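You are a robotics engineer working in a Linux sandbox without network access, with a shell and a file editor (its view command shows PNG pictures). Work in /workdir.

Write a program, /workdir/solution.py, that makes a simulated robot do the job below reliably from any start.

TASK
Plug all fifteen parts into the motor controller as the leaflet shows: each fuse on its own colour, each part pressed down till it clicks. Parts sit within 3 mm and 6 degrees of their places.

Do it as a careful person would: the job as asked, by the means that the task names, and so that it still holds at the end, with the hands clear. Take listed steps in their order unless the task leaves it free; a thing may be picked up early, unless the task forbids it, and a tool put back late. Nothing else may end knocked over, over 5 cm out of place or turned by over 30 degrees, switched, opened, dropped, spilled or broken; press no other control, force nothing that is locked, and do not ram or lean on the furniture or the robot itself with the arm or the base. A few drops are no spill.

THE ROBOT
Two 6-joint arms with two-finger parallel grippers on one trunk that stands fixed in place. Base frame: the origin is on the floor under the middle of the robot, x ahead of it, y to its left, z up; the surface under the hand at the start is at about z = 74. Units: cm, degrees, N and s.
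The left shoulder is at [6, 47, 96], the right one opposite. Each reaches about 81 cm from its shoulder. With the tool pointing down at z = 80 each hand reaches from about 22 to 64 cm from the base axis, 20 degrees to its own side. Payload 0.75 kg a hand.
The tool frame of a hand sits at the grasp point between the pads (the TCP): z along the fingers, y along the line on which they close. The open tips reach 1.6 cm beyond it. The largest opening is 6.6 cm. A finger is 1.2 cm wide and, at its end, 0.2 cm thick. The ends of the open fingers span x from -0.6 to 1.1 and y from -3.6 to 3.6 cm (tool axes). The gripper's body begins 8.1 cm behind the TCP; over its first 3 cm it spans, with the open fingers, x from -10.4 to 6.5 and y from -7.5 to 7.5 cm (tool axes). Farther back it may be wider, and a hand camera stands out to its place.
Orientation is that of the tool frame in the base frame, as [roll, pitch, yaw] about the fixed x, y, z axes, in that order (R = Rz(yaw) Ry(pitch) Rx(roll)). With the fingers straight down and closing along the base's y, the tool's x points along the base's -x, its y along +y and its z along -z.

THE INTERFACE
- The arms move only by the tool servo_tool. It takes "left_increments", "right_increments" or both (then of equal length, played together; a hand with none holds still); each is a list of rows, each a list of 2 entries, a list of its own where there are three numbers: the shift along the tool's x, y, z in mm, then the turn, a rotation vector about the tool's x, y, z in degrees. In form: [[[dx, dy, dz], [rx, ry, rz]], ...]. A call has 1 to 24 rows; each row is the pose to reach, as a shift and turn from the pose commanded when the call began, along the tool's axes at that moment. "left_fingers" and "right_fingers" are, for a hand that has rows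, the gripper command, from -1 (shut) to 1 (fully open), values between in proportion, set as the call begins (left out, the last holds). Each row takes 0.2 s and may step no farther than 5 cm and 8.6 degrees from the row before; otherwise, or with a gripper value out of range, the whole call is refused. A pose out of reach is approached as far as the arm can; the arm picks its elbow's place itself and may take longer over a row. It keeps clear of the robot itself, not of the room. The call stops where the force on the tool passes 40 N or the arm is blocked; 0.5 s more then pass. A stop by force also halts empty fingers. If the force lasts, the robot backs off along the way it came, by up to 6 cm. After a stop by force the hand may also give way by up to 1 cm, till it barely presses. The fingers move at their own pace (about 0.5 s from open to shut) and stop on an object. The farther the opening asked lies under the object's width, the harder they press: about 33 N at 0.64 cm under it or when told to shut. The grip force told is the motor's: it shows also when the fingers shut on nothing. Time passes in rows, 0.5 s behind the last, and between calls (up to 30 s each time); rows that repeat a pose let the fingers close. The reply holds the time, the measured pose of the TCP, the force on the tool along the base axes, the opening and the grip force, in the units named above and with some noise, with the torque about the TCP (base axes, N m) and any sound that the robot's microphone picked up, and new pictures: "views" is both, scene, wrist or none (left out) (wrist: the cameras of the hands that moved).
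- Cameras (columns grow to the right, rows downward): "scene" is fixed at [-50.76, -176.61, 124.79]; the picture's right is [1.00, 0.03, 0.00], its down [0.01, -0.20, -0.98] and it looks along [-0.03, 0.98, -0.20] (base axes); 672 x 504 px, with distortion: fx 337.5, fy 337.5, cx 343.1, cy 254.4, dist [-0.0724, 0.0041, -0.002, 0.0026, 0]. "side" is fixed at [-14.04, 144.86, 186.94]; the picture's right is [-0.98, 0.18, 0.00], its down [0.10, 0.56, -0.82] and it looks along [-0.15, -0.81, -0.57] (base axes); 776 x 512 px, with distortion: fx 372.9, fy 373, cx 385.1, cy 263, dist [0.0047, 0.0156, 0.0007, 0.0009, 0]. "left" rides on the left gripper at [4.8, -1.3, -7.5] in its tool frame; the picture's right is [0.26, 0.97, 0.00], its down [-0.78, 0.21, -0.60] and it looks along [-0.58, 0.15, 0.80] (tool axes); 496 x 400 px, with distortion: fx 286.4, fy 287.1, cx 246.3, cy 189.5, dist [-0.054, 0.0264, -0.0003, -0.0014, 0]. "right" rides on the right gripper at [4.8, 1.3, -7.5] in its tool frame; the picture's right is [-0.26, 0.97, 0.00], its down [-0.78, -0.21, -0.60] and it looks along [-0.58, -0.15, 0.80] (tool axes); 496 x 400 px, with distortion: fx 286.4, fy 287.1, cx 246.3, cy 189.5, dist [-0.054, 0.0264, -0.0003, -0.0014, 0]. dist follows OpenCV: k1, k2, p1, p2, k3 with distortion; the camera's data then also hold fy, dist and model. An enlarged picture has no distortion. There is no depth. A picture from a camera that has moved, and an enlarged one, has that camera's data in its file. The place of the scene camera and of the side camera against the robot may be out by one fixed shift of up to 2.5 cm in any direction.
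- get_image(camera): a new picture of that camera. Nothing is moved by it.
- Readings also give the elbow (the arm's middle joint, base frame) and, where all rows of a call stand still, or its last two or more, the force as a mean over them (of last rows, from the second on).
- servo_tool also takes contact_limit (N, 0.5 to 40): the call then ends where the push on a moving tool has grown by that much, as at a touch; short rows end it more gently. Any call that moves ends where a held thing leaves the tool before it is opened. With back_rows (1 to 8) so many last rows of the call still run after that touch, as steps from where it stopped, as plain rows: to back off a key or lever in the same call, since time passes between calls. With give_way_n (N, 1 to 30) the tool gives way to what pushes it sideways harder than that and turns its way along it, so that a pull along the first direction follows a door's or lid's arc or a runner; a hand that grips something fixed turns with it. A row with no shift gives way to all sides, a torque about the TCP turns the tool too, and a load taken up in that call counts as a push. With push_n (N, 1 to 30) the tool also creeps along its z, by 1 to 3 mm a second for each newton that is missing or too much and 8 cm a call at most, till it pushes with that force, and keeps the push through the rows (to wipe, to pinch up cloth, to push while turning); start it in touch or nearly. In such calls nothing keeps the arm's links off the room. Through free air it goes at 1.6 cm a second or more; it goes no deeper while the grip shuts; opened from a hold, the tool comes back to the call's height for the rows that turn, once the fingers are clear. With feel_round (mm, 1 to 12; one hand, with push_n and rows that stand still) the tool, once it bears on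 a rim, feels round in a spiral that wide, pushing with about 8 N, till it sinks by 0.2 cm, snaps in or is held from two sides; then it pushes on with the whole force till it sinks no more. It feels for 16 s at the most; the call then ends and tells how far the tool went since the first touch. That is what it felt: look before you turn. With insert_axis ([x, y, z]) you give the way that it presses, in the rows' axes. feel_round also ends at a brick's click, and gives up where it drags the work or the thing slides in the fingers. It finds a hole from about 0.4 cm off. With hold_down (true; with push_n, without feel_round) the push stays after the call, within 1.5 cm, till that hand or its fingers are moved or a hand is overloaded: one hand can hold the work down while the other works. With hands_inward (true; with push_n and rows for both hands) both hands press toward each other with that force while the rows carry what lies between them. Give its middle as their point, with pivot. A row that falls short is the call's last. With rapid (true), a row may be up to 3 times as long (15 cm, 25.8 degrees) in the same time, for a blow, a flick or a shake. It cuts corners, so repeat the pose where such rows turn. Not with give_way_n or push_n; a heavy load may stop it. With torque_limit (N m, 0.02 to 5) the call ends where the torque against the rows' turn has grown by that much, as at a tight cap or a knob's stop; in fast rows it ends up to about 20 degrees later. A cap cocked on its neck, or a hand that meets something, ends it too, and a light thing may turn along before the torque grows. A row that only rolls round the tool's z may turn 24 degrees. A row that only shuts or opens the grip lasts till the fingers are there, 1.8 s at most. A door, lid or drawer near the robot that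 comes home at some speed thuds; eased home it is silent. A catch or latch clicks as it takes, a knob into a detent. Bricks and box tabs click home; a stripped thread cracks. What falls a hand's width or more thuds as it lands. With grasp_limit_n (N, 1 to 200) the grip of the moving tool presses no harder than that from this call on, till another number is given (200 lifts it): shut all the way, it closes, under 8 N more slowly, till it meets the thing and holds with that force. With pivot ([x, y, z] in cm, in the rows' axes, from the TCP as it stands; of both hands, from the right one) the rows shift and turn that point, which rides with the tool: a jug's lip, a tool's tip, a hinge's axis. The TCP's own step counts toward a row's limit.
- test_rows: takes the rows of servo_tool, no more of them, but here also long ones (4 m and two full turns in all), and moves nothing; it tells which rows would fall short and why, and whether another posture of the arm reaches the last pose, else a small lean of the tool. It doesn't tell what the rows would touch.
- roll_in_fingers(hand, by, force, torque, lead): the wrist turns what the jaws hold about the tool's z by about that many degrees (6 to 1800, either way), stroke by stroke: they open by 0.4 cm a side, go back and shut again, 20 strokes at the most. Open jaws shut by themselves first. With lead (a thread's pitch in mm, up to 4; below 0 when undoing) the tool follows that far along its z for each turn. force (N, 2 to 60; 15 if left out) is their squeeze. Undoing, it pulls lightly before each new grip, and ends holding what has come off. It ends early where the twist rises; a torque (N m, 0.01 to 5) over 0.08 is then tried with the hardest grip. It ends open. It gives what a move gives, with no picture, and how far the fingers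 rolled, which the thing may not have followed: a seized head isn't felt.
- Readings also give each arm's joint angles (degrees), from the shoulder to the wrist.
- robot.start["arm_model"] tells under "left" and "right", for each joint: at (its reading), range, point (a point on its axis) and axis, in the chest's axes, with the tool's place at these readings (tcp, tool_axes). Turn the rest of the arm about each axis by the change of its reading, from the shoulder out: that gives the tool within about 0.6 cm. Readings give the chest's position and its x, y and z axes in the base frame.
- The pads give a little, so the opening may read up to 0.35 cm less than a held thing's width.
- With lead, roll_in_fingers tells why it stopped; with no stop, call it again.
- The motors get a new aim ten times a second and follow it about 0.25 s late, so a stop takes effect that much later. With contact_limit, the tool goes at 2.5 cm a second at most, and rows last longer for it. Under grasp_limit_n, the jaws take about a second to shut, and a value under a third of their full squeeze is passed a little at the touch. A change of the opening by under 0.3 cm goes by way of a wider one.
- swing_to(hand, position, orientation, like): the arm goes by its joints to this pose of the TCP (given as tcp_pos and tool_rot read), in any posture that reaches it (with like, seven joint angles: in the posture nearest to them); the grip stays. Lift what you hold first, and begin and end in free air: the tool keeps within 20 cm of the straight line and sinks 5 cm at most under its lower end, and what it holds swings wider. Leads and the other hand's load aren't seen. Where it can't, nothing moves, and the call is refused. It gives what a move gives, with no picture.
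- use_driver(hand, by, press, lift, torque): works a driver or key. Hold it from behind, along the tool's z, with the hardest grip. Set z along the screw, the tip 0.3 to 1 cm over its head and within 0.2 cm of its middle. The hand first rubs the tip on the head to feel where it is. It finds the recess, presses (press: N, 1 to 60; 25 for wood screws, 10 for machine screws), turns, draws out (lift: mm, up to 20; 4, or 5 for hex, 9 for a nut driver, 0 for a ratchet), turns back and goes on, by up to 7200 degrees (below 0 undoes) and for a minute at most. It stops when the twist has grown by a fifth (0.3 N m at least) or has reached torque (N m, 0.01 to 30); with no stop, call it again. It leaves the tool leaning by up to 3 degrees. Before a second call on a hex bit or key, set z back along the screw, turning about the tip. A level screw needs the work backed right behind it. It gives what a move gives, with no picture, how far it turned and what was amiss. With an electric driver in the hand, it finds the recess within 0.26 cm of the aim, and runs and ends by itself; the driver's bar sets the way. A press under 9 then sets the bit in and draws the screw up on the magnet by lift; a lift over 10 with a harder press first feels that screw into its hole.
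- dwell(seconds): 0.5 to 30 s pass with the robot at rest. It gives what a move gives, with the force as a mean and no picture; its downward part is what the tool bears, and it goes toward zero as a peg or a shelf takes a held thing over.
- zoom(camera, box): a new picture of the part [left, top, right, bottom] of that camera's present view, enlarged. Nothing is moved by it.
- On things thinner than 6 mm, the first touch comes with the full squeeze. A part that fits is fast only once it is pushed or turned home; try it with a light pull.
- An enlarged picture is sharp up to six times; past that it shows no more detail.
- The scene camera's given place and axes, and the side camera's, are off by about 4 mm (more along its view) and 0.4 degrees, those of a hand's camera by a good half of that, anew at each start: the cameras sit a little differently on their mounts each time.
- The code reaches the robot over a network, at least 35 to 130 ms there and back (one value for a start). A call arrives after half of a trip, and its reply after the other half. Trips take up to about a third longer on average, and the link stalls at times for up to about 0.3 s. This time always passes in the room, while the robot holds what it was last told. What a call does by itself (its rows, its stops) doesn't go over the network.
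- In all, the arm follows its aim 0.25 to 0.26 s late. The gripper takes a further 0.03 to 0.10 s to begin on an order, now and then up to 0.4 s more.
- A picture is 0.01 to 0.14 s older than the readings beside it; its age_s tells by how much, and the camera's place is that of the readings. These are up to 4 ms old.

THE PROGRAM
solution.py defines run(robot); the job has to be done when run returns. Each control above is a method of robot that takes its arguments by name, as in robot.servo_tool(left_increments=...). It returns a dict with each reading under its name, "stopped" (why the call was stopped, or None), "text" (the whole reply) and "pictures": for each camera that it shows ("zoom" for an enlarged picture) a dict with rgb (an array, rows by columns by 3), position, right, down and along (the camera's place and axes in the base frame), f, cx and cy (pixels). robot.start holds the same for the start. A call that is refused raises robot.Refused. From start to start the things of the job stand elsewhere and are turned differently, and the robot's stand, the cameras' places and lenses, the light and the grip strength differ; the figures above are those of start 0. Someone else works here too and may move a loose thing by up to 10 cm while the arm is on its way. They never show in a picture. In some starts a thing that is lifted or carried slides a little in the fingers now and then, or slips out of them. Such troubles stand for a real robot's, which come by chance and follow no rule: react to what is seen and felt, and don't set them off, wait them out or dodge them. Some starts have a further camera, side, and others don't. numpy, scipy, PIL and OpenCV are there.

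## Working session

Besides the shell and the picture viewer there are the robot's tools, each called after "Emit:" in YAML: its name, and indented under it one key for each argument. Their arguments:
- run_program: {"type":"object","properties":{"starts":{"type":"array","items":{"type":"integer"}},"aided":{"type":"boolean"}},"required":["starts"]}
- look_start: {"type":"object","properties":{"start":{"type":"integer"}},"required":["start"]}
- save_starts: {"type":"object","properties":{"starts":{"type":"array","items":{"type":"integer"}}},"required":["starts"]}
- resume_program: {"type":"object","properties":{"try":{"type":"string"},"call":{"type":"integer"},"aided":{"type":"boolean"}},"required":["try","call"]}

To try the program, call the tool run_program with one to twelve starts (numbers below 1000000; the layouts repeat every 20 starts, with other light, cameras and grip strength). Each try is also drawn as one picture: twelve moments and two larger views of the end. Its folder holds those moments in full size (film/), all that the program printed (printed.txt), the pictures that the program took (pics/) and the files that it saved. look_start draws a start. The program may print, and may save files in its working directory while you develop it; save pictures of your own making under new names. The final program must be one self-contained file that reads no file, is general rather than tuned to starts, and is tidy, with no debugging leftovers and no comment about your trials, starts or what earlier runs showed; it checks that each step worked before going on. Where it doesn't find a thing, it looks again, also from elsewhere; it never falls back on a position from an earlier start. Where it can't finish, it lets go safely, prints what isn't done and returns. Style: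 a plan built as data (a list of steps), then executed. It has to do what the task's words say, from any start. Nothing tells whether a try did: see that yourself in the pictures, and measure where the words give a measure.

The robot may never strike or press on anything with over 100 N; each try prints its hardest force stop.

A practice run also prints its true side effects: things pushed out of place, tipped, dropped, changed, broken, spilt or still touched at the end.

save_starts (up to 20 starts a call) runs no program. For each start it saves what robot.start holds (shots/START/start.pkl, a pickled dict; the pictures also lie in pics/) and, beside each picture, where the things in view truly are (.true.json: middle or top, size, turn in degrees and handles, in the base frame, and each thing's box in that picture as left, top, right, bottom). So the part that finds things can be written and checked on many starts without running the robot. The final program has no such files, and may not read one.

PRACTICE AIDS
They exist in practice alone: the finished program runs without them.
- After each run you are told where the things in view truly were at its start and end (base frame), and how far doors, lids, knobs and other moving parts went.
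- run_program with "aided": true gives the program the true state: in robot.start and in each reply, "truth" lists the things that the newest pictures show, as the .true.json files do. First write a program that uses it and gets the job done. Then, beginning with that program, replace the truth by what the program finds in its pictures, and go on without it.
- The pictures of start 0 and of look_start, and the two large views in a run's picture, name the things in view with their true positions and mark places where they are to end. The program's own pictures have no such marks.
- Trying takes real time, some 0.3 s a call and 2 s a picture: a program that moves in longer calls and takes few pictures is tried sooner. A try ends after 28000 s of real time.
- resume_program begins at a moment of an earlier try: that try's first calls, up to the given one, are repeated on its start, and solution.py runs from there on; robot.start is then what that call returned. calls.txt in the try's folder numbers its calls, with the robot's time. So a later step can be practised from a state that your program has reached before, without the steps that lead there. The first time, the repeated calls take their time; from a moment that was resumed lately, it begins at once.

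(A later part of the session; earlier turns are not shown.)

```bash
cd /workdir && cat src/c_vision.py src/d_hand.py
```

```text
# ---------------------------------------------------------------------------
# Vision: draw the model as a camera would see it, and fit its edges to the picture
# ---------------------------------------------------------------------------

NEAR = 0.8
SWEEP_FROM = 26
UNLIKE = 12.0
SHEEN, USUAL_SURROUNDINGS = 0.2, np.array([115, 100, 82])


def tones(rgb):
    """Colours, scaled so that light, shade and gloss count for little."""
    rgb = np.asarray(rgb, np.float32) + 20
    logs = np.log(rgb + rgb.mean(-1, keepdims=True))
    brightness = logs.mean(-1, keepdims=True)
    return (logs - brightness) / 0.065 + brightness / 0.55


def unlikeness(tones_a, tones_b):
    return np.minimum(np.sum((tones_a - tones_b) ** 2, -1), UNLIKE)


class View:
    """An undistorted picture, the pose of its camera, and the items that were in the hands at the time."""

    def __init__(self, picture, camera):
        self.smooth = cv2.GaussianBlur(picture["rgb"].astype(np.float32), (0, 0), 0.8)
        self.height, self.width = self.smooth.shape[:2]
        self.f = picture["f"]
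        self.centre = np.array([picture["cx"], picture["cy"]])
        self.camera = camera
        self.foreground = []

    def around(self, point, radius):
        """The part of the view that shows a ball; None if its middle is out of sight."""
        local = apply(inverse(self.camera), point)
        if local[2] < NEAR or not self.inside(self.pixels(local)):
            return None
        half = radius * self.f / local[2] + 12
        left, top = np.maximum(self.pixels(local) - half, 0).astype(int)
        right, bottom = (self.pixels(local) + half).astype(int)
        part = copy(self)
        part.smooth, part.centre = self.smooth[top:bottom, left:right], self.centre - [left, top]
        part.height, part.width = part.smooth.shape[:2]
        return part

    def shrunk(self, factor):
        small = copy(self)
        small.smooth = cv2.resize(self.smooth, None, fx=factor, fy=factor, interpolation=cv2.INTER_AREA)
        small.f, small.centre = self.f * factor, (self.centre + 0.5) * factor - 0.5
        small.height, small.width = small.smooth.shape[:2]
        return small

    def pixels(self, local):
        return local[..., :2] / local[..., 2:] * self.f + self.centre

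    def project(self, points):
        return self.pixels(apply(inverse(self.camera), points))

    def on_level(self, pixels, z):
        """Where the rays through these pixels meet the level plane at z."""
        flat = (np.asarray(pixels, float) - self.centre) / self.f
        rays = np.concatenate([flat, np.ones_like(flat[..., :1])], -1) @ self.camera[:3, :3].T
        return self.camera[:3, 3] + rays * (z - self.camera[2, 3]) / np.minimum(rays[..., 2:], -1e-6)

    def inside(self, pixels, margin=0):
        return np.all((pixels >= margin) & (pixels <= [self.width - 1 - margin, self.height - 1 - margin]), -1)


def clipped(corners):
    """The part of a polygon that lies in front of the camera."""
    result = []
    for a, b in zip(corners, np.roll(corners, -1, 0)):
        if a[2] >= NEAR:
            result.append(a)
        if (a[2] >= NEAR) != (b[2] >= NEAR):
            result.append(a + (b - a) * (NEAR - a[2]) / (b[2] - a[2]))
    return np.array(result)


class Drawing:
    """Which face of which item shows at each pixel of a view. An item is (shape, pose)."""

    def __init__(self, view, items):
        self.view, self.items = view, items
        self.face = np.full((view.height, view.width), -1, np.int32)
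        self.nearness = np.zeros(self.face.shape, np.float32)
        self.offsets = np.r_[0, np.cumsum([len(shape.paints) for shape, _ in items])]
        self.colours = np.vstack([shape.colours(frame) for shape, frame in items] + [[np.nan] * 3])
        self.planes = np.zeros((len(self.colours), 3))
        self.columns = ((np.arange(view.width) - view.centre[0]) / view.f).astype(np.float32)
        self.rows = ((np.arange(view.height) - view.centre[1]) / view.f).astype(np.float32)[:, None]
        for (shape, frame), offset in zip(items, self.offsets):
            self._draw(shape, inverse(view.camera) @ frame, offset)
        self.gain = self._gain()
        self.sheen = SHEEN * (view.smooth[::6, ::6].mean((0, 1)) - USUAL_SURROUNDINGS * self.gain)
        self.colours = self.lit(self.colours)

    def _draw(self, shape, local, offset):
        view, first = self.view, shape.first
        points = apply(local, shape.points)
        normals = shape.normals @ local[:3, :3].T
        distance = np.sum(normals * points[first[:-1]], 1)
        pixels = view.pixels(np.c_[points[:, :2], np.maximum(points[:, 2], 1e-3)])
        cut = np.minimum.reduceat(points[:, 2], first[:-1]) < NEAR
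        ahead = np.maximum.reduceat(points[:, 2], first[:-1]) > NEAR
        within = np.all((np.maximum.reduceat(pixels, first[:-1]) >= 0)
                        & (np.minimum.reduceat(pixels, first[:-1]) < [view.width, view.height]), 1)
        for face in np.flatnonzero((distance < -1e-3) & ahead & (within | cut)):
            span = slice(first[face], first[face + 1])
            outline = view.pixels(clipped(points[span])) if cut[face] else pixels[span]
            left, top = np.maximum(np.floor(outline.min(0)), 0).astype(int)
            right, bottom = np.minimum(np.ceil(outline.max(0)) + 1, [view.width, view.height]).astype(int)
            if left >= right or top >= bottom:
                continue
            mask = np.zeros((bottom - top, right - left), np.uint8)
            cv2.fillPoly(mask, [np.round((outline - [left, top]) * 16).astype(np.int32)], 1, shift=4)
            plane = self.planes[offset + face] = normals[face] / distance[face]
            a, b, c = plane.astype(np.float32)
            nearness = a * self.columns[left:right] + (b * self.rows[top:bottom] + c)
            nearness = np.minimum(nearness, np.float32(1 / max(points[span, 2].min(), NEAR)))
            shows = (nearness > self.nearness[top:bottom, left:right]) & mask.view(bool)
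            np.copyto(self.nearness[top:bottom, left:right], nearness, where=shows)
            np.copyto(self.face[top:bottom, left:right], offset + face, where=shows)

    def _gain(self):
        """The picture's brightness and colour cast against the model's colours."""
        drawn = self.colours[self.face[::6, ::6]].reshape(-1, 3)
        usable = drawn.sum(1) > 150
        if usable.sum() < 20:
            return np.ones(3)
        return np.median(self.view.smooth[::6, ::6].reshape(-1, 3)[usable] / drawn[usable], 0)

    def lit(self, colours):
        """Colours in this picture's light, with the sheen of the surroundings on them."""
        return np.clip(colours * self.gain + self.sheen, 0, 255)

    def mask(self, item):
        """The pixels that lie well inside an item's outline."""
        shows = (self.face >= self.offsets[item]) & (self.face < self.offsets[item + 1])
        return cv2.erode(shows.astype(np.uint8), np.ones((3, 3))) > 0

    def misfit(self):
        """How unlike the picture each pixel is; not a number where the model gives no colour."""
        return unlikeness(tones(self.view.smooth), tones(cv2.GaussianBlur(self.colours[self.face], (5, 5), 1.4)))

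    def face_at(self, pixels):
        at = np.round(pixels).astype(int)
        return self.face[at[:, 1], at[:, 0]]

    def edge_points(self, item, spacing):
        """Points on the item's visible edges: places, normals in the picture, colour steps."""
        view, (shape, frame), offset = self.view, self.items[item], self.offsets[item]
        points = apply(inverse(view.camera) @ frame, shape.points)
        edges = np.flatnonzero(self.planes[offset + shape.face_of].any(1))
        start, end = points[edges], points[shape.next[edges]]
        ahead = np.maximum(start[:, 2], end[:, 2]) > NEAR + 0.1
        edges, start, end = edges[ahead], start[ahead], end[ahead]
        for near, far in ((start, end), (end, start)):
            cut = near[:, 2] < NEAR
            near[cut] += (far[cut] - near[cut]) * (NEAR - near[cut, 2:]) / (far[cut, 2:] - near[cut, 2:])
        along = view.pixels(end) - view.pixels(start)
        counts = (length(along) / spacing).astype(int)
        edge = np.repeat(np.arange(len(edges)), counts)
        share = ((np.arange(len(edge)) - np.repeat(np.cumsum(counts) - counts, counts) + 1) / (counts[edge] + 1))
        share = share * start[edge, 2] / (share * start[edge, 2] + (1 - share) * end[edge, 2])
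        local = start[edge] + (end[edge] - start[edge]) * share[:, None]
        keep = view.inside(view.pixels(local), 6)
        edge, local = edge[keep], local[keep]
        pixels = view.pixels(local)
        normals = along[edge][:, ::-1] * [-1, 1] / length(along[edge])[:, None]
        own = offset + shape.face_of[edges[edge]]
        other = self.face_at(pixels + 1.6 * normals)
        behind = np.sum(self.planes[other] * local, 1)
        steps = tones(self.colours[other]) - tones(self.colours[own])
        keep = (self.face_at(pixels - 1.6 * normals) == own) & (behind < 1.0001) & (length(steps) > 0.6)
        return apply(view.camera, local[keep]), normals[keep], steps[keep]


class Edges:
    """Edge points of the model, each with the likeliest matching edges in the picture."""

    def __init__(self, drawing, movers, reach, spacing):
        view = self.view = drawing.view
        found = [drawing.edge_points(item, spacing) for item in movers]
        self.points, self.normals, steps = (np.vstack(part) for part in zip(*found))
        self.pixels = view.project(self.points)
        self.offsets = self.scores = np.zeros((len(self.points), 1))
        self.weights = np.minimum(length(steps) / 2.5, 1)
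        if len(self.points):
            (self._sweep if reach >= SWEEP_FROM else self._search)(steps, reach)

    def _sweep(self, steps, reach):
        """Shift all points together over the picture, and take the shift at which most of them meet edges."""
        small = tones(cv2.GaussianBlur(self.view.smooth, (0, 0), 2.0)[::2, ::2])
        slopes = np.concatenate(np.gradient(small, axis=(1, 0)), -1)
        half = reach // 2
        slopes = np.pad(slopes / (length(slopes)[..., None] + 0.2), ((half, half), (half, half), (0, 0)))
        patterns = (self.normals[:, :, None] * unit(steps)[:, None]).reshape(-1, 6) * self.weights[:, None]
        some = slice(None, None, len(patterns) // 400 + 1)
        total = sum(np.maximum(slopes[row:row + 2 * half + 1, column:column + 2 * half + 1] @ pattern, 0) ** 2
                    for (column, row), pattern in zip(np.round(self.pixels[some] / 2).astype(int),
                                                      patterns[some].astype(np.float32)))
        shifts = np.stack(np.meshgrid(*[np.arange(-half, half + 1) * 2] * 2), -1)
        best = shifts.reshape(-1, 2)[np.argmax(total * (1 - 0.15 * length(shifts) / reach))]
        self.offsets = (self.normals @ best)[:, None]
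        self.scores = np.ones_like(self.offsets)

    def _search(self, steps, reach):
        """Look along each point's normal for steps of the expected colour."""
        offsets = np.arange(-reach - 3, reach + 4)
        lines = self.pixels[:, None] + self.normals[:, None] * offsets[:, None]
        sideways = self.normals[:, None, ::-1] * [1, -1]
        profile = tones(np.mean([cv2.remap(self.view.smooth, (lines + side * sideways).astype(np.float32), None,
                                           cv2.INTER_LINEAR, borderMode=cv2.BORDER_REPLICATE)
                                 for side in (-1.5, 0, 1.5)], 0))
        size = length(steps)[:, None]
        change = profile[:, 2:] - profile[:, :-2]
        slope = np.einsum("ntc,nc->nt", change, steps / size)
        before, at, after = slope[:, 1:-3], slope[:, 2:-2], slope[:, 3:-1]
        wide = profile[:, 5:-1] - profile[:, 1:-5]
        likeness = np.clip((before + after) / (length(wide) + 0.04), 0, 1) ** 4
        scores = np.clip((before + after - 0.15) / (0.5 * size), 0, 1) * likeness * ((at > before) & (at >= after))
        peaks = offsets[3:-3] + 0.5 * (after - before) / np.maximum(2 * at - before - after, 1e-3)
        best = np.argsort(-scores, 1)[:, :4]
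        self.scores = np.take_along_axis(scores, best, 1)
        self.offsets = np.where(self.scores > 0, np.take_along_axis(peaks, best, 1), 0)

    def match(self, motion, anchor, blur):
        """After a motion: each point's miss in pixels, its match, and its slope per twist at the anchor."""
        camera = self.view.camera
        points = apply(motion, self.points)
        local = apply(inverse(camera), points)
        misses = self.offsets - np.sum((self.view.pixels(local) - self.pixels) * self.normals, 1)[:, None]
        chances = self.scores * np.exp(-0.5 * (misses / blur) ** 2)
        total = chances.sum(1)
        inward = -np.sum(self.normals * local[:, :2], 1) / local[:, 2]
        slope = np.c_[self.normals, inward] * self.view.f / local[:, 2:] @ camera[:3, :3].T @ anchor[:3, :3]
        slope = np.c_[slope, np.cross(apply(inverse(anchor), points), slope)]
        return (chances * misses).sum(1) / (total + 1e-9), total / (total + 0.15) * 1.15, slope


@dataclass
class Fit:
    motion: np.ndarray
    score: float
    points: int
    information: np.ndarray


def align(scenes, movers, anchor, freedom, reaches=(10, 4), spacing=5):
    """Find the rigid motion that lays some items' edges on those in the pictures.

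    scenes: (view, items) pairs; movers: the items that move; freedom: covariance of the
    motion in the anchor's frame; reaches: how many pixels are searched, pass by pass.
    """
    prior = np.linalg.inv(freedom)
    twist, score, count, information = np.zeros(6), 0.0, 0, prior
    motion = np.eye(4)
    for reach in reaches:
        undo = inverse(motion)
        sets = [Edges(Drawing(view, [(shape, motion @ frame if i in movers else frame)
                                     for i, (shape, frame) in enumerate(items)]), movers, reach, spacing)
                for view, items in scenes]
        weights = np.concatenate([edges.weights for edges in sets])
        count = len(weights)
        if count < 8:
            return Fit(np.eye(4), 0.0, count, prior)
        sharpest = 20.0 if reach >= SWEEP_FROM else 1.0
        for blur in np.r_[np.geomspace(reach * 0.6, sharpest, 4 + int(reach / sharpest) // 2), sharpest, sharpest]:
            matches = [edges.match(motion @ undo, anchor @ shift(*twist[:3]), blur) for edges in sets]
            misses, match, slope = (np.concatenate(part) for part in zip(*matches))
            weighted = slope.T * (match * weights / blur ** 2)
            information = weighted @ slope + prior
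            step = np.linalg.solve(information, weighted @ misses - prior @ twist)
            twist = to_twist(moved(from_twist(twist), step))
            motion = anchor @ from_twist(twist) @ inverse(anchor)
        score = float(np.minimum(match, 1) @ weights / weights.sum())
    return Fit(motion, score, count, information)




# ---------------------------------------------------------------------------
# The arms
# ---------------------------------------------------------------------------

DOWN = pose(np.diag([-1.0, 1.0, -1.0]))
FULL_OPENING = 6.6
MOST_ROWS, ROW_SECONDS = 24, 0.2
STRAIGHTEST_ELBOW = 22 * DEG

# How the soft joints trail their aims. A joint's lever is how far the tool rises per radian.
SAG_PER_LEVER = np.array([0, 2.13, 1.37, 2.2, 0.76, 0]) * DEG / 100
DEAD_BAND = np.array([0.15, 0.23, 0, 0.19, 0.21, 0.2]) * DEG
DEAD_BAND_PER_LEVER = np.array([0, 1.16, 1.37, 0, 0, 0]) * DEG / 100
GIVE_PER_TORQUE = np.array([0.25, 0.235, 0.147, 0.59, 0.59, 1]) * DEG / 100


class Trouble(Exception):
    """A step did not work."""


def pointing(yaw, tilt):
    """The tool's attitude, leaning from straight down toward the direction yaw."""
    return turn("z", yaw) @ turn("y", -tilt) @ DOWN


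def between(start, end, share):
    return moved(start, difference(end, start) * share)


def shares(start, end, cm, degrees):
    """Where to divide the way between two poses, so that no step is longer than this."""
    way = difference(end, start)
    count = int(max(length(way[:3]) / cm, length(way[3:]) / (degrees * DEG))) + 1
    return np.arange(1, count + 1) / count


def subdivided(first, poses, cm, degrees):
    return [between(start, end, share) for start, end in zip([first] + poses, poses)
            for share in shares(start, end, cm, degrees)]


class Link:
    """The robot, its newest readings, and the count of clicks that it has heard."""

    def __init__(self, robot):
        self.robot, self.readings, self.clicks = robot, dict(robot.start), 0

    def call(self, name, **arguments):
        try:
            reply = getattr(self.robot, name)(**arguments)
        except self.robot.Refused as refusal:
            raise Trouble(f"{name} was refused: {refusal}") from refusal
        self.readings.update(reply)
        self.clicks += any(sound in str(reply.get("heard")) for sound in ("snap", "click"))
        return reply


class Chain:
    """The six joints of an arm, as the motors read them. At zero readings the arm points straight up."""

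    def __init__(self, start, side):
        model = start["arm_model"][side]
        chest = shift(*start["chest position"])
        self.used = [i for i, (low, high) in enumerate(model["range"]) if high > low]
        self.range = np.radians(model["range"])[self.used]
        self.range[2, 0] = STRAIGHTEST_ELBOW
        self.points = apply(chest, model["point"])[self.used]
        self.axes = unit(np.array(model["axis"])[self.used])
        self.tool = chest @ shift(*model["tcp"])
        tool, axes, self.points = self._joints(-np.radians(model["at"])[self.used])
        self.tool, self.axes = shift(*tool[:3, 3]), np.round(axes)
        self.shoulder, elbow, wrist = self.points[[1, 2, 4]]
        self.upper, self.fore, self.hand = length([elbow - self.shoulder, wrist - elbow, tool[:3, 3] - wrist])
        self.crook = np.arcsin((elbow - self.shoulder)[0] / self.upper)

    def _joints(self, angles):
        frame, axes, points = np.eye(4), [], []
        for axis, point, angle in zip(self.axes, self.points, angles):
            axes.append(frame[:3, :3] @ axis)
            points.append(apply(frame, point))
            rotation = turn_matrix(axis * angle)
            frame = frame @ pose(rotation, point - rotation @ point)
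        return frame @ self.tool, np.array(axes), np.array(points)

    def forward(self, angles):
        return self._joints(angles)[0]

    def slopes(self, angles):
        """The tool's twist for each joint's turn."""
        tool, axes, points = self._joints(angles)
        return np.c_[np.cross(axes, tool[:3, 3] - points), axes].T

    def backward(self, goal):
        """The joint angles for a pose, with the elbow up; stretched if the pose is too far."""
        wrist = apply(goal, [0, 0, -self.hand]) - self.shoulder
        bend = np.arccos(np.clip((wrist @ wrist - self.upper ** 2 - self.fore ** 2) / (2 * self.upper * self.fore), -1, 1))
        lean = np.arctan2(length(wrist[:2]), wrist[2]) - np.arctan2(np.sin(bend), self.upper / self.fore + np.cos(bend))
        bearing = np.arctan2(wrist[1], wrist[0])
        rest = turn("y", -(lean + bend) / DEG) @ turn("z", -bearing / DEG) @ goal
        return self.axes.sum(1) * [bearing, lean - self.crook, bend + self.crook, np.arctan2(rest[1, 2], rest[0, 2]),
                                   np.arccos(np.clip(rest[2, 2], -1, 1)), np.arctan2(rest[2, 1], -rest[2, 0])]


class Calibration:
    """A Kalman filter for where the tool truly is, in the board's frame, at given joint angles.

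    Its state: the joints' offsets and gains, the place of the arm's foot, and a rest that holds locally.
    """

    MIDDLE = np.array([0, 0.8, 1.1, 0, 0.7, 0])
    REST = spread(0.12, 0.3)

    def __init__(self, chain, board):
        self.chain, self.base = chain, inverse(board)
        self.state = np.zeros(24)
        self.covariance = np.diag(np.r_[(np.array([1, 1.5, 2, 3.5, 3.5, 3.5]) * DEG) ** 2, np.full(6, 0.012 ** 2),
                                        np.diag(spread((4, 4, 1), (0.4, 0.4, 6))), np.diag(self.REST)])
        self.last_seen = np.zeros(6)

    def tool(self, angles, state=None):
        offsets, gains, foot, rest = np.reshape(self.state if state is None else state, (4, 6))
        frame = self.chain.forward(angles + offsets + gains * (angles - self.MIDDLE))
        return from_twist(foot) @ self.base @ frame @ from_twist(rest)

    def angles(self, goal):
        """The readings at which the tool is at a goal."""
        offsets, gains, foot, rest = np.reshape(self.state, (4, 6))
        angles = self.chain.backward(inverse(from_twist(foot) @ self.base) @ goal @ inverse(from_twist(rest)))
        return (angles - offsets + gains * self.MIDDLE) / (1 + gains)

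    def _slopes(self, angles):
        undo = inverse(self.tool(angles))
        return np.array([to_twist(undo @ self.tool(angles, self.state + step)) for step in np.eye(24) * 1e-4]).T / 1e-4

    def predict(self, angles):
        """Let the local rest fade with the way gone. Gives the covariance of the tool's pose, in its axes."""
        keep = 0.9 * np.exp(-length(angles - self.last_seen) / 0.5)
        fading = np.r_[np.ones(18), np.full(6, keep)]
        self.state, self.last_seen = self.state * fading, angles
        self.covariance = self.covariance * np.outer(fading, fading)
        self.covariance[18:, 18:] += (1 - keep ** 2) * self.REST
        slopes = self._slopes(angles)
        return slopes @ self.covariance @ slopes.T

    def loosen(self, cm):
        """Allow for the kit having slid on the table."""
        self.covariance[12:18, 12:18] += spread((cm, cm, 0), (0, 0, 2 * cm))

    def reframe(self, change):
        foot = from_twist(self.state[12:18])
        self.base = inverse(foot) @ change @ foot @ self.base

    def update(self, angles, seen, covariance):
        slopes = self._slopes(angles)
        expected = slopes @ self.covariance @ slopes.T
        gain = self.covariance @ slopes.T @ np.linalg.inv(expected)
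        for _ in range(3):
            self.state = self.state + gain @ to_twist(inverse(self.tool(angles)) @ seen)
        self.covariance = self.covariance - gain @ (expected - covariance) @ gain.T


class Hand:
    """An arm with its gripper and camera. Its poses are in the board's frame."""

    def __init__(self, link, side):
        self.link, self.side = link, side
        self.sign = 1 if side == "left" else -1
        self.chain = Chain(link.robot.start, side)
        self.calibration = Calibration(self.chain, np.eye(4))
        self.lens = link.robot.start["pictures"][side]
        axes = Rotation.from_matrix(np.transpose([self.lens[key] for key in ("right", "down", "along")]))
        self.mount = inverse(self.read_pose()) @ pose(axes.as_matrix(), self.lens["position"])
        self.command = self.read_pose()
        self.part = self.in_hand = self.band = None

    def reading(self, name):
        return self.link.readings[f"{self.side}_{name}"]

    def read_pose(self):
        attitude = Rotation.from_euler("xyz", self.reading("tool_rot"), degrees=True)
        return pose(attitude.as_matrix(), self.reading("tcp_pos"))

    def angles(self):
        """The joint angles, refined by the tool's position, which reads finer."""
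        angles = np.radians(self.reading("joint angles"))[self.chain.used]
        miss = self.reading("tcp_pos") - self.chain.forward(angles)[:3, 3]
        return angles + np.linalg.pinv(self.chain.slopes(angles)[:3]) @ miss

    def tool(self):
        return self.calibration.tool(self.angles())

    def holds(self):
        return self.reading("opening") > 0.2

    def held(self):
        return self.tool() @ self.in_hand

    def fingers(self):
        opening, tool = self.reading("opening"), self.tool()
        return [(fingertips(opening), tool), (knuckles(opening), tool)]

    def reaches(self, tool):
        """Whether a pose lies within the joints' ranges, or no farther outside them than the present one."""
        low, high = self.chain.range.T
        angles, now = self.calibration.angles(tool), self.angles()
        return np.all((angles > np.minimum(low, now - 2 * DEG)) & (angles < np.maximum(high, now + 2 * DEG)))

    def strain(self, tool):
        """How awkward a pose is for the arm; infinite if it cannot work there."""
        _, shoulder, elbow, roll, wrist, twist = self.calibration.angles(tool) / DEG
        if shoulder > 68 or elbow < 30 or not 12 < wrist < 120 or abs(roll) > 130 or abs(twist) > 168:
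            return np.inf
        return sum(max(excess, 0) ** 2 for excess in ((shoulder - 54) / 6, (60 - elbow) / 11, (30 - wrist) / 10))

    def easiest(self, goals):
        """The first of some poses that is not awkward; failing that, the least awkward."""
        return min(goals, key=lambda goal: max(self.strain(goal), 2))

    def viewpoint(self, target, distance, azimuth, elevation):
        """The tool's pose at which the camera faces a point."""
        attitude = pointing(azimuth - self.sign * 14.5, 53 - elevation)
        return shift(*(target - apply(attitude @ self.mount, [0, 0, distance]))) @ attitude

    def picture(self, at=None, span=np.inf):
        """A view of the hand's camera, enlarged to show a span (cm) round a point."""
        camera = self.tool() @ self.mount
        size = np.array(self.lens["rgb"].shape[1::-1])
        middle = half = size / 2
        if at is not None:
            half = half * np.clip(span * self.lens["f"] / length(at - camera[:3, 3]) / size[0], 1 / 6, 1)
            middle = np.clip(View(self.lens, camera).project(at), half, size - half)
        box = [int(round(edge)) for edge in np.r_[middle - half, middle + half]]
        return View(self.link.call("zoom", camera=self.side, box=box)["pictures"]["zoom"], camera)

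    def synchronise(self):
        """In free air: make the commanded pose, from which all rows count, a known one."""
        goal = shift(z=1) @ self.read_pose()
        self.link.call("swing_to", hand=self.side, position=goal[:3, 3].tolist(), orientation=self.reading("tool_rot"))
        self.command = goal

    def outward(self, point):
        """The level direction from the shoulder to a point."""
        return unit((point - apply(self.calibration.base, self.chain.shoulder)) * [1, 1, 0])

    def _aim(self, angles, sides=0.0, force=(0, 0, 0)):
        """The command that brings the joints to these angles from these sides, and pushes with a force."""
        slopes = self.chain.slopes(angles)[:3]
        torques = (self.read_pose() @ inverse(self.tool()))[:3, :3] @ force @ slopes
        aim = (angles + slopes[2] * SAG_PER_LEVER + torques * GIVE_PER_TORQUE
               + sides * (DEAD_BAND + np.abs(slopes[2]) * DEAD_BAND_PER_LEVER))
        return self.chain.forward(np.clip(aim, *(self.chain.range + [0.6 * DEG, -0.6 * DEG]).T))

    def _send(self, aims, opening=None, **options):
        rows = subdivided(self.command, aims, 4.9, 8.4)
        if opening is not None:
            options[self.side + "_fingers"] = float(np.clip(2 * opening / FULL_OPENING - 1, -1, 1))
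        for first in range(0, len(rows), MOST_ROWS):
            batch = rows[first:first + MOST_ROWS]
            twists = [to_twist(inverse(self.command) @ row) for row in batch]
            options[self.side + "_increments"] = [[(t[:3] * 10).tolist(), (t[3:] / DEG).tolist()] for t in twists]
            reply = self.link.call("servo_tool", **options)
            if reply["stopped"] or "out of reach" in reply["text"]:
                self.command = self.read_pose()
                raise Trouble(reply["stopped"] or f"the {self.side} hand cannot reach there")
            self.command = batch[-1]

    def move(self, *goals, speed=16.0, opening=None, force=(0, 0, 0)):
        """Go through poses on straight lines (cm/s), taking up the joints' dead bands first."""
        if not all(self.reaches(goal) for goal in goals):
            raise Trouble(f"the {self.side} hand cannot reach there")
        aims, angles = [], self.angles()
        for goal, pace in zip(goals, np.broadcast_to(speed, len(goals))):
            start, end = angles, self.calibration.angles(goal)
            first, last = self.chain.forward(start), self.chain.forward(end)
            stages = shares(first, last, pace * ROW_SECONDS, 7)
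            for share in stages:
                attitude = self.chain.forward(start + share * (end - start))[:3, :3]
                ahead = self.chain.backward(pose(attitude, between(first, last, share)[:3, 3]))
                sides = np.clip((ahead - angles) * len(stages) / (0.1 * DEG), -1, 1)
                if share == stages[0]:
                    aims.append(self._aim(angles, sides))
                aims.append(self._aim(ahead, sides, force))
                angles = ahead
        self._send(aims, opening)

    def carry(self, *goals, **options):
        """Move the held part through poses."""
        self.move(*(goal @ inverse(self.in_hand) for goal in goals), **options)

    def slide(self, way, force, rows=3):
        """Go a short way while pushing with a force, the shoulder always ready to sink."""
        start = self.angles()
        change = self.calibration.angles(shift(*way) @ self.tool()) - start
        sides = np.clip(change / (0.1 * DEG), -1, 1)
        sides[1] = 1
        self._send([self._aim(start + change * row / rows, sides, force) for row in range(rows + 1)])

    def press(self, forces, **options):
        """Stay in place and bear down with one force (N) after another, changing gently."""
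        aims = [self._aim(self.angles(), force=-force * UP) for force in forces]
        self._send(subdivided(self.command, aims, 0.8, 8), **options)
```

```bash
cd /workdir && cat src/e_world.py src/f_grasps.py
```

```text
# ---------------------------------------------------------------------------
# What is known of the bench
# ---------------------------------------------------------------------------

BOARD_ABOVE_FLOOR = 76.4
SEATED_WITHIN = 0.25
SEARCH_AREA = -7, 0, 54, 72
ON_SURFACE = spread((0.4, 0.4, 0.02), (0.3, 0.3, 6))
FALLEN = spread(0.4, 12)
IN_FOAM = spread((0.4, 0.4, 0.02), (0.3, 0.3, 0.4))


@dataclass(eq=False)
class Part:
    """A part that has been seen. It has no pose while it is held, and a socket and a seat once it sticks in."""
    kind: Kind
    pose: np.ndarray
    strayed: bool = False
    socket: Socket = None
    seat: np.ndarray = None
    clicked: bool = False

    def sits(self, degrees):
        way = difference(self.seat, self.pose)
        return length(way[:3]) < SEATED_WITHIN and length(way[3:]) < degrees * DEG

    def middle(self):
        return apply(self.pose, self.kind.middle)


@dataclass
class Sighting:
    """A part's pose as fitted to pictures: how well its edges match, and how ill its colours."""
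    pose: np.ndarray
    edges: float = 0.0
    misfit: float = UNLIKE

    @property
    def merit(self):
        return self.edges - self.misfit / UNLIKE


def rectangles(view, mask, z, size):
    """Poses of the level patches in a mask that may be rectangles of a size, the likeliest first."""
    mask = cv2.morphologyEx(mask.astype(np.uint8), cv2.MORPH_OPEN, np.ones((3, 3)))
    mask = cv2.morphologyEx(mask, cv2.MORPH_CLOSE, np.ones((5, 5)))
    found = []
    for outline in cv2.findContours(mask, cv2.RETR_EXTERNAL, cv2.CHAIN_APPROX_SIMPLE)[0]:
        middle, sides, angle = cv2.minAreaRect(view.on_level(outline[:, 0], z)[:, :2].astype(np.float32))
        for sides, yaw in ((sides, angle), (sides[::-1], angle + 90)):
            misfit = np.abs(np.divide(sides, size) - 1).max()
            if misfit < 0.3:
                found.append((misfit, shift(*middle) @ turn("z", (yaw + 90) % 180 - 90)))
    return [frame for _, frame in sorted(found, key=lambda entry: entry[0])]


def within(points, area):
    """Which points lie over an area, given by its middle and its size."""
    return np.all(np.abs(np.asarray(points)[..., :2] - area[:2]) < np.divide(area[2:], 2), -1)


def hues(view):
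    """The shares of red, green and blue at each pixel."""
    rgb = view.smooth + 8
    return np.moveaxis(rgb / rgb.sum(-1, keepdims=True), -1, 0)


def find_mount(hand, view):
    """Correct the camera's place on the hand by the outline of the fingers."""
    scene = hand.fingers() + [(BACKDROP, view.camera)]
    fit = align([(view, scene)], [0, 1], view.camera, spread(0.15, 0.1), (24, 14, 5), 4)
    if fit.score > 0.4:
        view.camera = inverse(fit.motion) @ view.camera
        hand.mount = inverse(hand.tool()) @ view.camera


def find_board(view, z, moving, fixed, freedom):
    """The board's pose at about a height, or None. Some items move with the board, and some are fixed."""
    red, green, blue = hues(view)
    trials = [(0.55, None)]
    for frame in rectangles(view, green > np.maximum(red, blue) + 0.06, z, BOARD_SIZE)[:2]:
        for yaw in (0, 180):
            board = frame @ shift(z=z) @ turn("z", yaw)
            scene = [(shape, board @ place) for shape, place in moving] + fixed
            fit = align([(view, scene)], range(len(moving)), board, freedom, (24, 12, 6, 3), 3)
            trials.append((fit.score, fit.motion @ board))
    return max(trials, key=lambda trial: trial[0])[1]


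def first_calibration(hand, view):
    """Set up a hand's calibration from a view that was taken in the robot's frame. Tells whether the board shows."""
    board = find_board(view, BOARD_ABOVE_FLOOR, [(BOARD, np.eye(4)), (TRAY, np.eye(4))], hand.fingers(), spread(2, 4))
    if board is not None:
        seen = inverse(board) @ hand.tool()
        hand.calibration = Calibration(hand.chain, shift(*board[:2, 3], BOARD_ABOVE_FLOOR) @ turn("z", heading(board)))
        hand.calibration.update(hand.angles(), seen, spread(0.7, 0.9))
    return board is not None


def attitudes(kind):
    """Rotations about 22 degrees apart that cover all the ways in which a part can lie."""
    ups = []
    for up in unit(np.array([np.subtract(corner, 2) for corner in np.ndindex(5, 5, 5) if corner != (2, 2, 2)])):
        if all(apply(turn("z", twin), up) @ other < 0.98 for other in ups for twin in kind.twins):
            ups.append(up)
    tips = [pose(Rotation.align_vectors([UP], [up])[0].as_matrix()) for up in ups]
    return [turn("z", yaw) @ tip for tip in tips for yaw in np.arange(0, 360, 22.5)]


def unspun(kind, found, before):
    """A knob's turn about its own axis does not show, so it is taken to be as before."""
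    return found @ turn("z", -heading(inverse(before) @ found)) if kind is KNOB else found


class ColourMatch:
    """How much better than the known scene each of a part's colours explains each pixel of a view."""

    def __init__(self, bench, kind, view):
        self.bench, self.kind, self.view = bench, kind, view
        items = bench.items()
        drawing = Drawing(view, items + view.foreground)
        seen, misfit = tones(view.smooth), drawing.misfit()
        strange = np.where(np.isnan(misfit), np.minimum(unlikeness(seen, tones(drawing.lit(GREY))), 5), misfit)
        in_sight = drawing.face < drawing.offsets[len(items)]
        colours = {colour for _, paint in kind.faces if paint for colour in paint}
        self.gains = {colour: np.float32(strange - unlikeness(seen, tones(drawing.lit(colour)))) * in_sight
                      for colour in colours}

    def spots(self):
        """The places of the patches that have the part's own colour, the clearest first."""
        view = self.view
        evidence = np.maximum(np.maximum(*(self.gains[colour] for colour in self.kind.paint)) - 2, 0)
        evidence = cv2.morphologyEx(evidence, cv2.MORPH_OPEN, np.ones((3, 3)))
        size = 0.5 * self.kind.radius * view.f / length(view.on_level(view.centre, 0) - view.camera[:3, 3])
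        evidence = cv2.GaussianBlur(evidence, (0, 0), size) - 2 * cv2.GaussianBlur(evidence, (0, 0), 3 * size)
        rows, columns = np.nonzero((evidence == cv2.dilate(evidence, np.ones((9, 9)))) & (evidence > 0.05))
        pixels = np.c_[columns, rows][np.argsort(-evidence[rows, columns])]
        spots = view.on_level(pixels, self.bench.surface(view.on_level(pixels, 0))[:, None] + 0.5)
        return spots[view.inside(pixels, 3) & within(spots, SEARCH_AREA)]

    def slide(self, guess):
        """Shift a pose along the level to where its colours fit best. Gives the gain and the pose."""
        view, middle = self.view, apply(guess, self.kind.middle)
        faces = Drawing(view, [(self.kind.shape, guess)]).face
        left, top, width, height = cv2.boundingRect((faces >= 0).astype(np.uint8))
        if not width:
            return 0.0, guess
        faces = faces[top:top + height, left:left + width]
        upness = self.kind.shape.upness(guess)
        colours = [paint and paint[round(up)] for (_, paint), up in zip(self.kind.faces, upness)] + [None]
        total = sum(cv2.matchTemplate(gain, np.float32([each == colour for each in colours])[faces], cv2.TM_CCORR)
                    for colour, gain in self.gains.items())
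        _, best, _, corner = cv2.minMaxLoc(total)
        return best, shift(*(view.on_level(view.project(middle) + corner - [left, top], middle[2]) - middle)) @ guess


def slide_in_space(matches, guess):
    """Shift a pose to where its colours fit best in all the views of some matches. Gives the gain and the pose."""
    total, stiffness, pull = 1.0, np.zeros((3, 3)), np.zeros(3)
    for match in matches:
        gain, slid = match.slide(guess)
        ray = unit(apply(slid, match.kind.middle) - match.view.camera[:3, 3])
        across = max(gain, 0) * (np.eye(3) - np.outer(ray, ray))
        total, stiffness, pull = total + max(gain, 0), stiffness + across, pull + across @ (slid - guess)[:3, 3]
    return total, shift(*np.linalg.solve(stiffness + 0.003 * total * np.eye(3), pull)) @ guess


class Bench:
    """The kit and its parts. The board can slide on the tray, so the hands go by one of them at a time."""

    def __init__(self, hands):
        self.hands, self.parts, self.last_places = hands, [], {}
        self.tray = np.eye(4)
        self.landmark, self.calibrations = None, {}

    def go_by(self, landmark):
        """Take the board or the tray as the frame of all poses. Each hand has a calibration for either."""
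        self.landmark = landmark
        for hand in self.hands:
            hand.calibration = self.calibrations.setdefault((hand, landmark), deepcopy(hand.calibration))

    def go_by_nearest(self, point):
        self.go_by(TRAY if np.any(np.abs(point[:2]) > [15, 14]) else BOARD)

    def follow_board(self, view):
        """Find the board afresh. If it has been moved, the frame of all poses goes along."""
        plugged = [(part.kind.shape, part.pose) for part in self.standing() if part.socket]
        board = find_board(view, 0, [(BOARD, np.eye(4))] + plugged, [(TRAY, self.tray)] + self.fingers(),
                           spread((2, 2, 0.2), (0.4, 0.4, 4)))
        if board is None or (length(board[:2, 3]) < 0.6 and abs(heading(board)) < 2):
            return
        change = inverse(shift(*board[:2, 3]) @ turn("z", heading(board)))
        self.tray = change @ self.tray
        for part in self.standing():
            if not part.socket:
                part.pose = change @ part.pose
        for calibration in self.calibrations.values():
            calibration.reframe(change)
            calibration.loosen(0.3)

    def missing(self):
        """The kinds of the parts whose places are not known, the largest first."""
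        kinds = [socket.kind for socket in SOCKETS.values()]
        for part in self.parts:
            kinds.remove(part.kind)
        return sorted(kinds, key=lambda kind: -kind.radius)

    def forget(self, part):
        """Have a part sought anew, unless it has clicked."""
        if not part.clicked:
            self.last_places[part.kind] = part.middle() * [1, 1, 0]
            self.parts.remove(part)

    def part_in(self, socket):
        return next((part for part in self.parts if part.socket is socket), None)

    def standing(self, without=None):
        return [part for part in self.parts if part is not without and part.pose is not None]

    def items(self, without=None):
        return [(BOARD, np.eye(4)), (TRAY, self.tray)] + [(part.kind.shape, part.pose) for part in self.standing(without)]

    def fingers(self):
        return [item for hand in self.hands for item in hand.fingers()]

    def surface(self, points):
        """The height of the board, a pad, the mat or the table under points."""
        height = np.full(np.shape(points)[:-1], TABLE_Z)
        for area, z in [(MAT, MAT_Z)] + [(pad, PAD_Z) for pad in PADS]:
            height[within(apply(inverse(self.tray), points), area)] = z
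        height[within(points, (0, 0, *BOARD_SIZE))] = 0
        return height

    def resting(self, kind, spot, attitude):
        """The pose of a part that lies in some attitude with its middle over a spot."""
        z = self.surface(spot) - apply(attitude, kind.shape.points)[:, 2].min()
        return shift(*(spot - apply(attitude, kind.middle))[:2], z) @ attitude

    def free_spot(self, part):
        """A level and free place beside the board, as near as may be to the middle of its front."""
        spots = [np.array([x, y, 0.0]) for x in range(-11, -21, -1) for y in range(-8, 9, 2)]
        for spot in sorted(spots, key=length):
            is_level = np.ptp(self.surface(level(circle(*spot[:2], 5), 0))) == 0
            if is_level and all(length(other.middle() - spot) > 4.5 for other in self.standing(part)):
                return spot
        raise Trouble("there is no room beside the board")

    def gaps(self, points, without=None):
        """How far points are from the sockets, from the parts and from what lies under them."""
        gaps = points[:, 2] - self.surface(points)
        for shape, frame in [(socket.shape, np.eye(4)) for socket in SOCKETS.values()] + self.items(without)[2:]:
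            local = apply(inverse(frame), points)
            gaps = np.minimum(gaps, np.maximum(shape.low - local, local - shape.high).max(1) - 0.1)
        return gaps

    def register(self, hand, view, reach=50):
        """Find from a view where the hand is, and teach its calibration. Tells whether the view fits."""
        angles = hand.angles()
        freedom = hand.calibration.predict(angles)
        tool = hand.tool()
        view.camera = tool @ hand.mount
        scene = self.items() + self.fingers() + [(each.part.kind.shape, each.held()) for each in self.hands if each.part]
        movers = [i for i, shape in enumerate((BOARD, TRAY)) if self.landmark in (None, shape)]
        fit = align([(view, scene)], movers, tool, freedom, (reach, 12, 4))
        if fit.score > 0.45:
            hand.calibration.update(angles, inverse(fit.motion) @ tool, np.linalg.inv(fit.information))
            view.camera = hand.tool() @ hand.mount
        view.foreground = self.fingers()
        return fit.score > 0.45 or fit.points < 60

    def sight(self, kind, guess, views, freedom, without=None, axes=None, reaches=(10, 4)):
        """Fit a part's pose to views, from a guess."""
        middle = apply(guess, kind.middle)
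        crops = [view.around(middle, kind.radius + 1) for view in views]
        others = self.items(without)
        scenes = [(crop, [(kind.shape, guess)] + others + crop.foreground) for crop in crops if crop]
        if not scenes:
            return Sighting(guess)
        fit = align(scenes, [0], pose(axes, middle), freedom, reaches, 3)
        found = unspun(kind, fit.motion @ guess, guess)
        drawings = [Drawing(crop, [(kind.shape, found)] + items[1:]) for crop, items in scenes]
        misfits = np.concatenate([drawing.misfit()[drawing.mask(0)] for drawing in drawings])
        misfits = misfits[~np.isnan(misfits)]
        return Sighting(found, fit.score, misfits.mean()) if len(misfits) > 25 else Sighting(guess)

    def guesses(self, kind, spot, views, anyhow):
        """Poses, each with its freedom, in which a part may be at a spot that the first view shows."""
        crops = [view.around(spot, 2 * kind.radius) for view in views]
        matches = [ColourMatch(self, kind, crop.shrunk(min(90 / max(crop.width, crop.height), 1)))
                   for crop in crops if crop]
        if self.surface(spot) == PAD_Z:
            yield matches[0].slide(pose(self.tray[:3, :3], (*spot[:2], PAD_Z - kind.in_foam)))[1], IN_FOAM
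        if anyhow:
            slid = [slide_in_space(matches, self.resting(kind, spot, attitude)) for attitude in attitudes(kind)]
            for _, guess in sorted(slid, key=lambda entry: -entry[0])[:12]:
                yield guess, FALLEN

    def find(self, kind, views, anyhow=False):
        """The best sighting of a part that is not yet known: as packed in the foam, or lying anyhow."""
        best, known = Sighting(None), [part.middle() for part in self.standing() if part.kind is kind]
        for views in (views, views[::-1]):
            for spot in ColourMatch(self, kind, views[0]).spots()[:3]:
                for guess, freedom in self.guesses(kind, spot, views, anyhow):
                    sighting = self.sight(kind, guess, views, freedom)
                    middle = apply(sighting.pose, kind.middle)
                    if sighting.merit > best.merit and all(length(middle - other) > 1.2 for other in known):
                        best = sighting
                if best.merit > 0.4:
                    return best
        return best


# ---------------------------------------------------------------------------
# Grasps
# ---------------------------------------------------------------------------

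TIP_Z, TIP_X = 1.6, (-0.11, 0.89)
FINGER_ROOM, TIP_GAP = 1.6, 0.2
STEEPEST = 57
DETOUR, DEAD_END = 8, 100


@dataclass(frozen=True)
class Leeway:
    """How a part is approached: the fingers' spare opening, how much of the usual gaps they may give up,
    and how far below the part's top they may reach."""
    room: float = FINGER_ROOM
    slack: float = 0.0
    depth: float = np.inf


ROOMY, TIGHT, CRAMPED = Leeway(), Leeway(0.9, 0.1, 1.1), Leeway(0.7, 0.25, 0.6)


def hand_points(opening):
    """Points on the hand's outside, in the tool frame, and the gap that each has to keep."""
    fingers = [(x, side * (opening / 2 + y), TIP_Z - 6 * s) for s in np.linspace(0, 1, 13) for side in (1, -1)
               for x in np.linspace(TIP_X[0] - 2.1 * s, TIP_X[1] + 1.5 * s, 4) for y in (0.55 * s, 0.15 + 2.5 * s)]
    camera = [(x, y, z) for x, z in ((2.9, -4.8), (5.8, -6.8)) for y in np.linspace(-3, 3, 7)]
    body = [(x, y, -8.1) for x in np.linspace(-10.4, 6.5, 12) for y in np.linspace(-7.5, 7.5, 13)]
    points = np.array(fingers + camera + body)
    return points, np.minimum(0.1 * (TIP_Z - points[:, 2]), 0.6) - 0.05


class Grasp:
    """A way for a hand to hold a part: at a band, across a direction, with the tool leaning from the part's top."""

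    def __init__(self, hand, kind, band, yaw, tilt, leeway=ROOMY):
        self.hand, self.kind, self.band, self.yaw, self.tilt, self.leeway = hand, kind, band, yaw, tilt, leeway
        self.tool = shift(z=np.mean(band)) @ pointing(yaw, tilt) @ shift(-np.mean(TIP_X), 0, -1)

    @property
    def points(self):
        """The part's corners within the band."""
        points = self.kind.shape.points
        return points[np.abs(points[:, 2] - np.mean(self.band)) < np.ptp(self.band) / 2 + 0.01]

    @property
    def width(self):
        return np.ptp(self.points @ self.tool[:3, 1])

    def cost(self, place):
        """How awkward this grasp is with the part at a place; infinite if it is impossible."""
        tool = place @ self.tool
        lean = np.arccos(np.clip(-tool[2, 2], -1, 1)) / DEG
        if lean > STEEPEST or abs(tool[2, 1]) > 0.6:
            return np.inf
        unusual = 3 * (self.kind is not KNOB) * abs(np.sin(self.yaw * DEG)) + 3 * self.kind.bands.index(self.band)
        return (((lean - 25) / 18) ** 2 + 20 * tool[2, 1] ** 2 + 2 * (tool[2, 0] > 0) + unusual
                + max(self.hand.strain(tool), self.hand.strain(shift(z=3) @ tool)))

    def _ledges(self, attitude):
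        """Points on what stands out beyond the band, in the tool's axes."""
        shape = self.kind.shape
        points = apply(inverse(attitude), np.linspace(shape.points, shape.points[shape.next], 5).reshape(-1, 3))
        return np.unique(np.round(points[np.abs(points[:, 1]) > self.width / 2 + 0.15] * [1, 0, 1], 1), axis=0)

    def fit(self, bench, places, plugging):
        """Slide the fingers to where they hold most of the part. Tells whether they hold enough of it."""
        is_flat = self.yaw % 90 == 0 and self.kind is not KNOB
        half = is_flat * np.ptp(self.points @ turn("z", self.yaw)[:3, 0]) / 2
        along, up = (grid.ravel() for grid in np.meshgrid(np.linspace(-1, 1, 21), np.linspace(*self.band, 7)))
        attitude = pointing(self.yaw, self.tilt)
        contacts = apply(inverse(attitude) @ turn("z", self.yaw), np.c_[along * half, 0 * along, up])
        steps = np.arange(-1.5, 1.51, 0.05)
        slides = np.stack(np.meshgrid(steps, [0], steps), -1).reshape(-1, 3) + (inverse(attitude) @ self.tool)[:3, 3]
        x, _, z = np.moveaxis(contacts - slides[:, None], -1, 0)
        inset = np.minimum(0.55 - np.abs(x - np.mean(TIP_X)), np.minimum(z, TIP_Z - z))
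        overlap = np.clip(0.5 + inset / 0.3, 0, 1) @ (1 - 0.3 * along ** 2) / len(along)
        x, _, z = np.moveaxis(self._ledges(attitude) - slides[:, None], -1, 0)
        overlap[np.any((z < TIP_Z + 0.2) & (np.abs(x - np.mean(TIP_X)) < 0.65 + 0.3 * (TIP_Z - z)), 1)] = 0
        floors = [(place, bench.surface(apply(place, self.kind.middle)) + TIP_GAP) for place in places]
        floors.append((places[0], apply(places[0], self.kind.shape.points)[:, 2].max() - self.leeway.depth))
        if plugging:
            floors.append((np.eye(4), max(self.kind.floor, self.band[0] * (self.yaw % 180 == 90))))
        for frame, floor in floors:
            for corner in TIP_X:
                overlap[apply(frame @ attitude, slides + [corner, 0, TIP_Z])[:, 2] < floor - 0.02] = 0
        self.tool = attitude @ shift(*slides[np.argmax(overlap)])
        return overlap.max() > 0.1 and (self.band == self.kind.bands[0] or not plugging)

    def clear(self, bench, part, place, leeway):
        points, needs = hand_points(self.width + leeway.room)
        return np.all(bench.gaps(apply(place @ self.tool, points), part) > needs - leeway.slack)

    def works(self, bench, part, start, goal, plugging):
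        return (self.fit(bench, [start] if plugging else [start, goal], plugging)
                and self.clear(bench, part, start, self.leeway) and self.clear(bench, part, goal, ROOMY))


class Hold(Grasp):
    """The grasp that a hand has on its part now."""

    def __init__(self, hand):
        super().__init__(hand, hand.part.kind, hand.band, 0, 0)
        self.tool = inverse(hand.in_hand)

    def is_square(self):
        """Whether the fingers lie on the part as they should for plugging it in."""
        nearest = max(abs(self.tool[:3, 1] @ turn("z", hold)[:3, 1]) for hold in self.kind.holds)
        lowest = min(apply(self.tool, [corner, 0, TIP_Z])[2] for corner in TIP_X)
        return nearest > np.cos(9 * DEG) and lowest > self.kind.floor - 0.6 and self.band == self.kind.bands[0]

    def works(self, bench, part, start, goal, plugging):
        return self.clear(bench, part, goal, Leeway(slack=0.4)) and (self.is_square() or not plugging)


@dataclass
class Move:
    """A grasp, and the place to which it takes a part."""
    cost: float = np.inf
    grasp: Grasp = None
    place: np.ndarray = None
    plugging: bool = False


def cheapest(moves):
    return min(moves, key=lambda move: move.cost)


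def grasps_at(hands, kind, place, leeway=ROOMY):
    """The grasps that are possible with the part at a place, each with its cost."""
    ways = [(hold + flip, tilt) for hold in kind.holds for flip in (0, 180) for tilt in range(-175, 181, 5)]
    ways = [way for way in ways if (place @ pointing(*way))[2, 2] < -np.cos(STEEPEST * DEG)]
    grasps = [Grasp(hand, kind, band, *way, leeway) for way in ways for hand in hands for band in kind.bands]
    costs = [grasp.cost(place) for grasp in grasps]
    return [(cost, grasp) for cost, grasp in zip(costs, grasps) if cost < np.inf]


def best_move(bench, part, start, options, goal, plugging):
    """Of the grasps at a start, the best that also works at a goal."""
    moves = [Move(cost + grasp.cost(goal), copy(grasp), goal, plugging) for cost, grasp in options]
    for move in sorted(moves, key=lambda move: move.cost):
        if move.cost < np.inf and move.grasp.works(bench, part, start, goal, plugging):
            return move
    return Move()


def plugging_move(bench, part, start, options, socket):
    """A part goes in the way round that it was packed, unless that is no longer known."""
    twins = (0, 180) if part.strayed and 180 in part.kind.twins else (0,)
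    return cheapest(best_move(bench, part, start, options, socket.seat @ turn("z", twin), True) for twin in twins)


def parking_move(bench, part, options, socket):
    """The best way to put a part down for a new grasp; failing that, to get it nearer to upright."""
    kind, spot, moves = part.kind, bench.free_spot(part), []
    as_it_lies = (pose(part.pose[:3, :3]),) if part.strayed and part.pose is not None else ()
    for attitude in kind.rests + as_it_lies:
        for yaw in range(0, 360, 30):
            place = bench.resting(kind, spot, turn("z", yaw) @ attitude)
            move = best_move(bench, part, part.pose, options, place, False)
            if move.grasp:
                onward = plugging_move(bench, part, place, grasps_at(bench.hands, kind, place), socket)
                move.cost += DETOUR + min(onward.cost, DEAD_END * (2 - attitude[2, 2]))
            moves.append(move)
        if cheapest(moves).cost < DEAD_END:
            break
    return cheapest(moves)


def next_move(bench, part, options, socket, may_plug=True):
    """How to take a part, and where to: its socket, or a spot from which it can get there better."""
    move = plugging_move(bench, part, part.pose, options, socket) if may_plug else Move()
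    if move.cost > DETOUR:
        move = cheapest([move, parking_move(bench, part, options, socket)])
    return move
```

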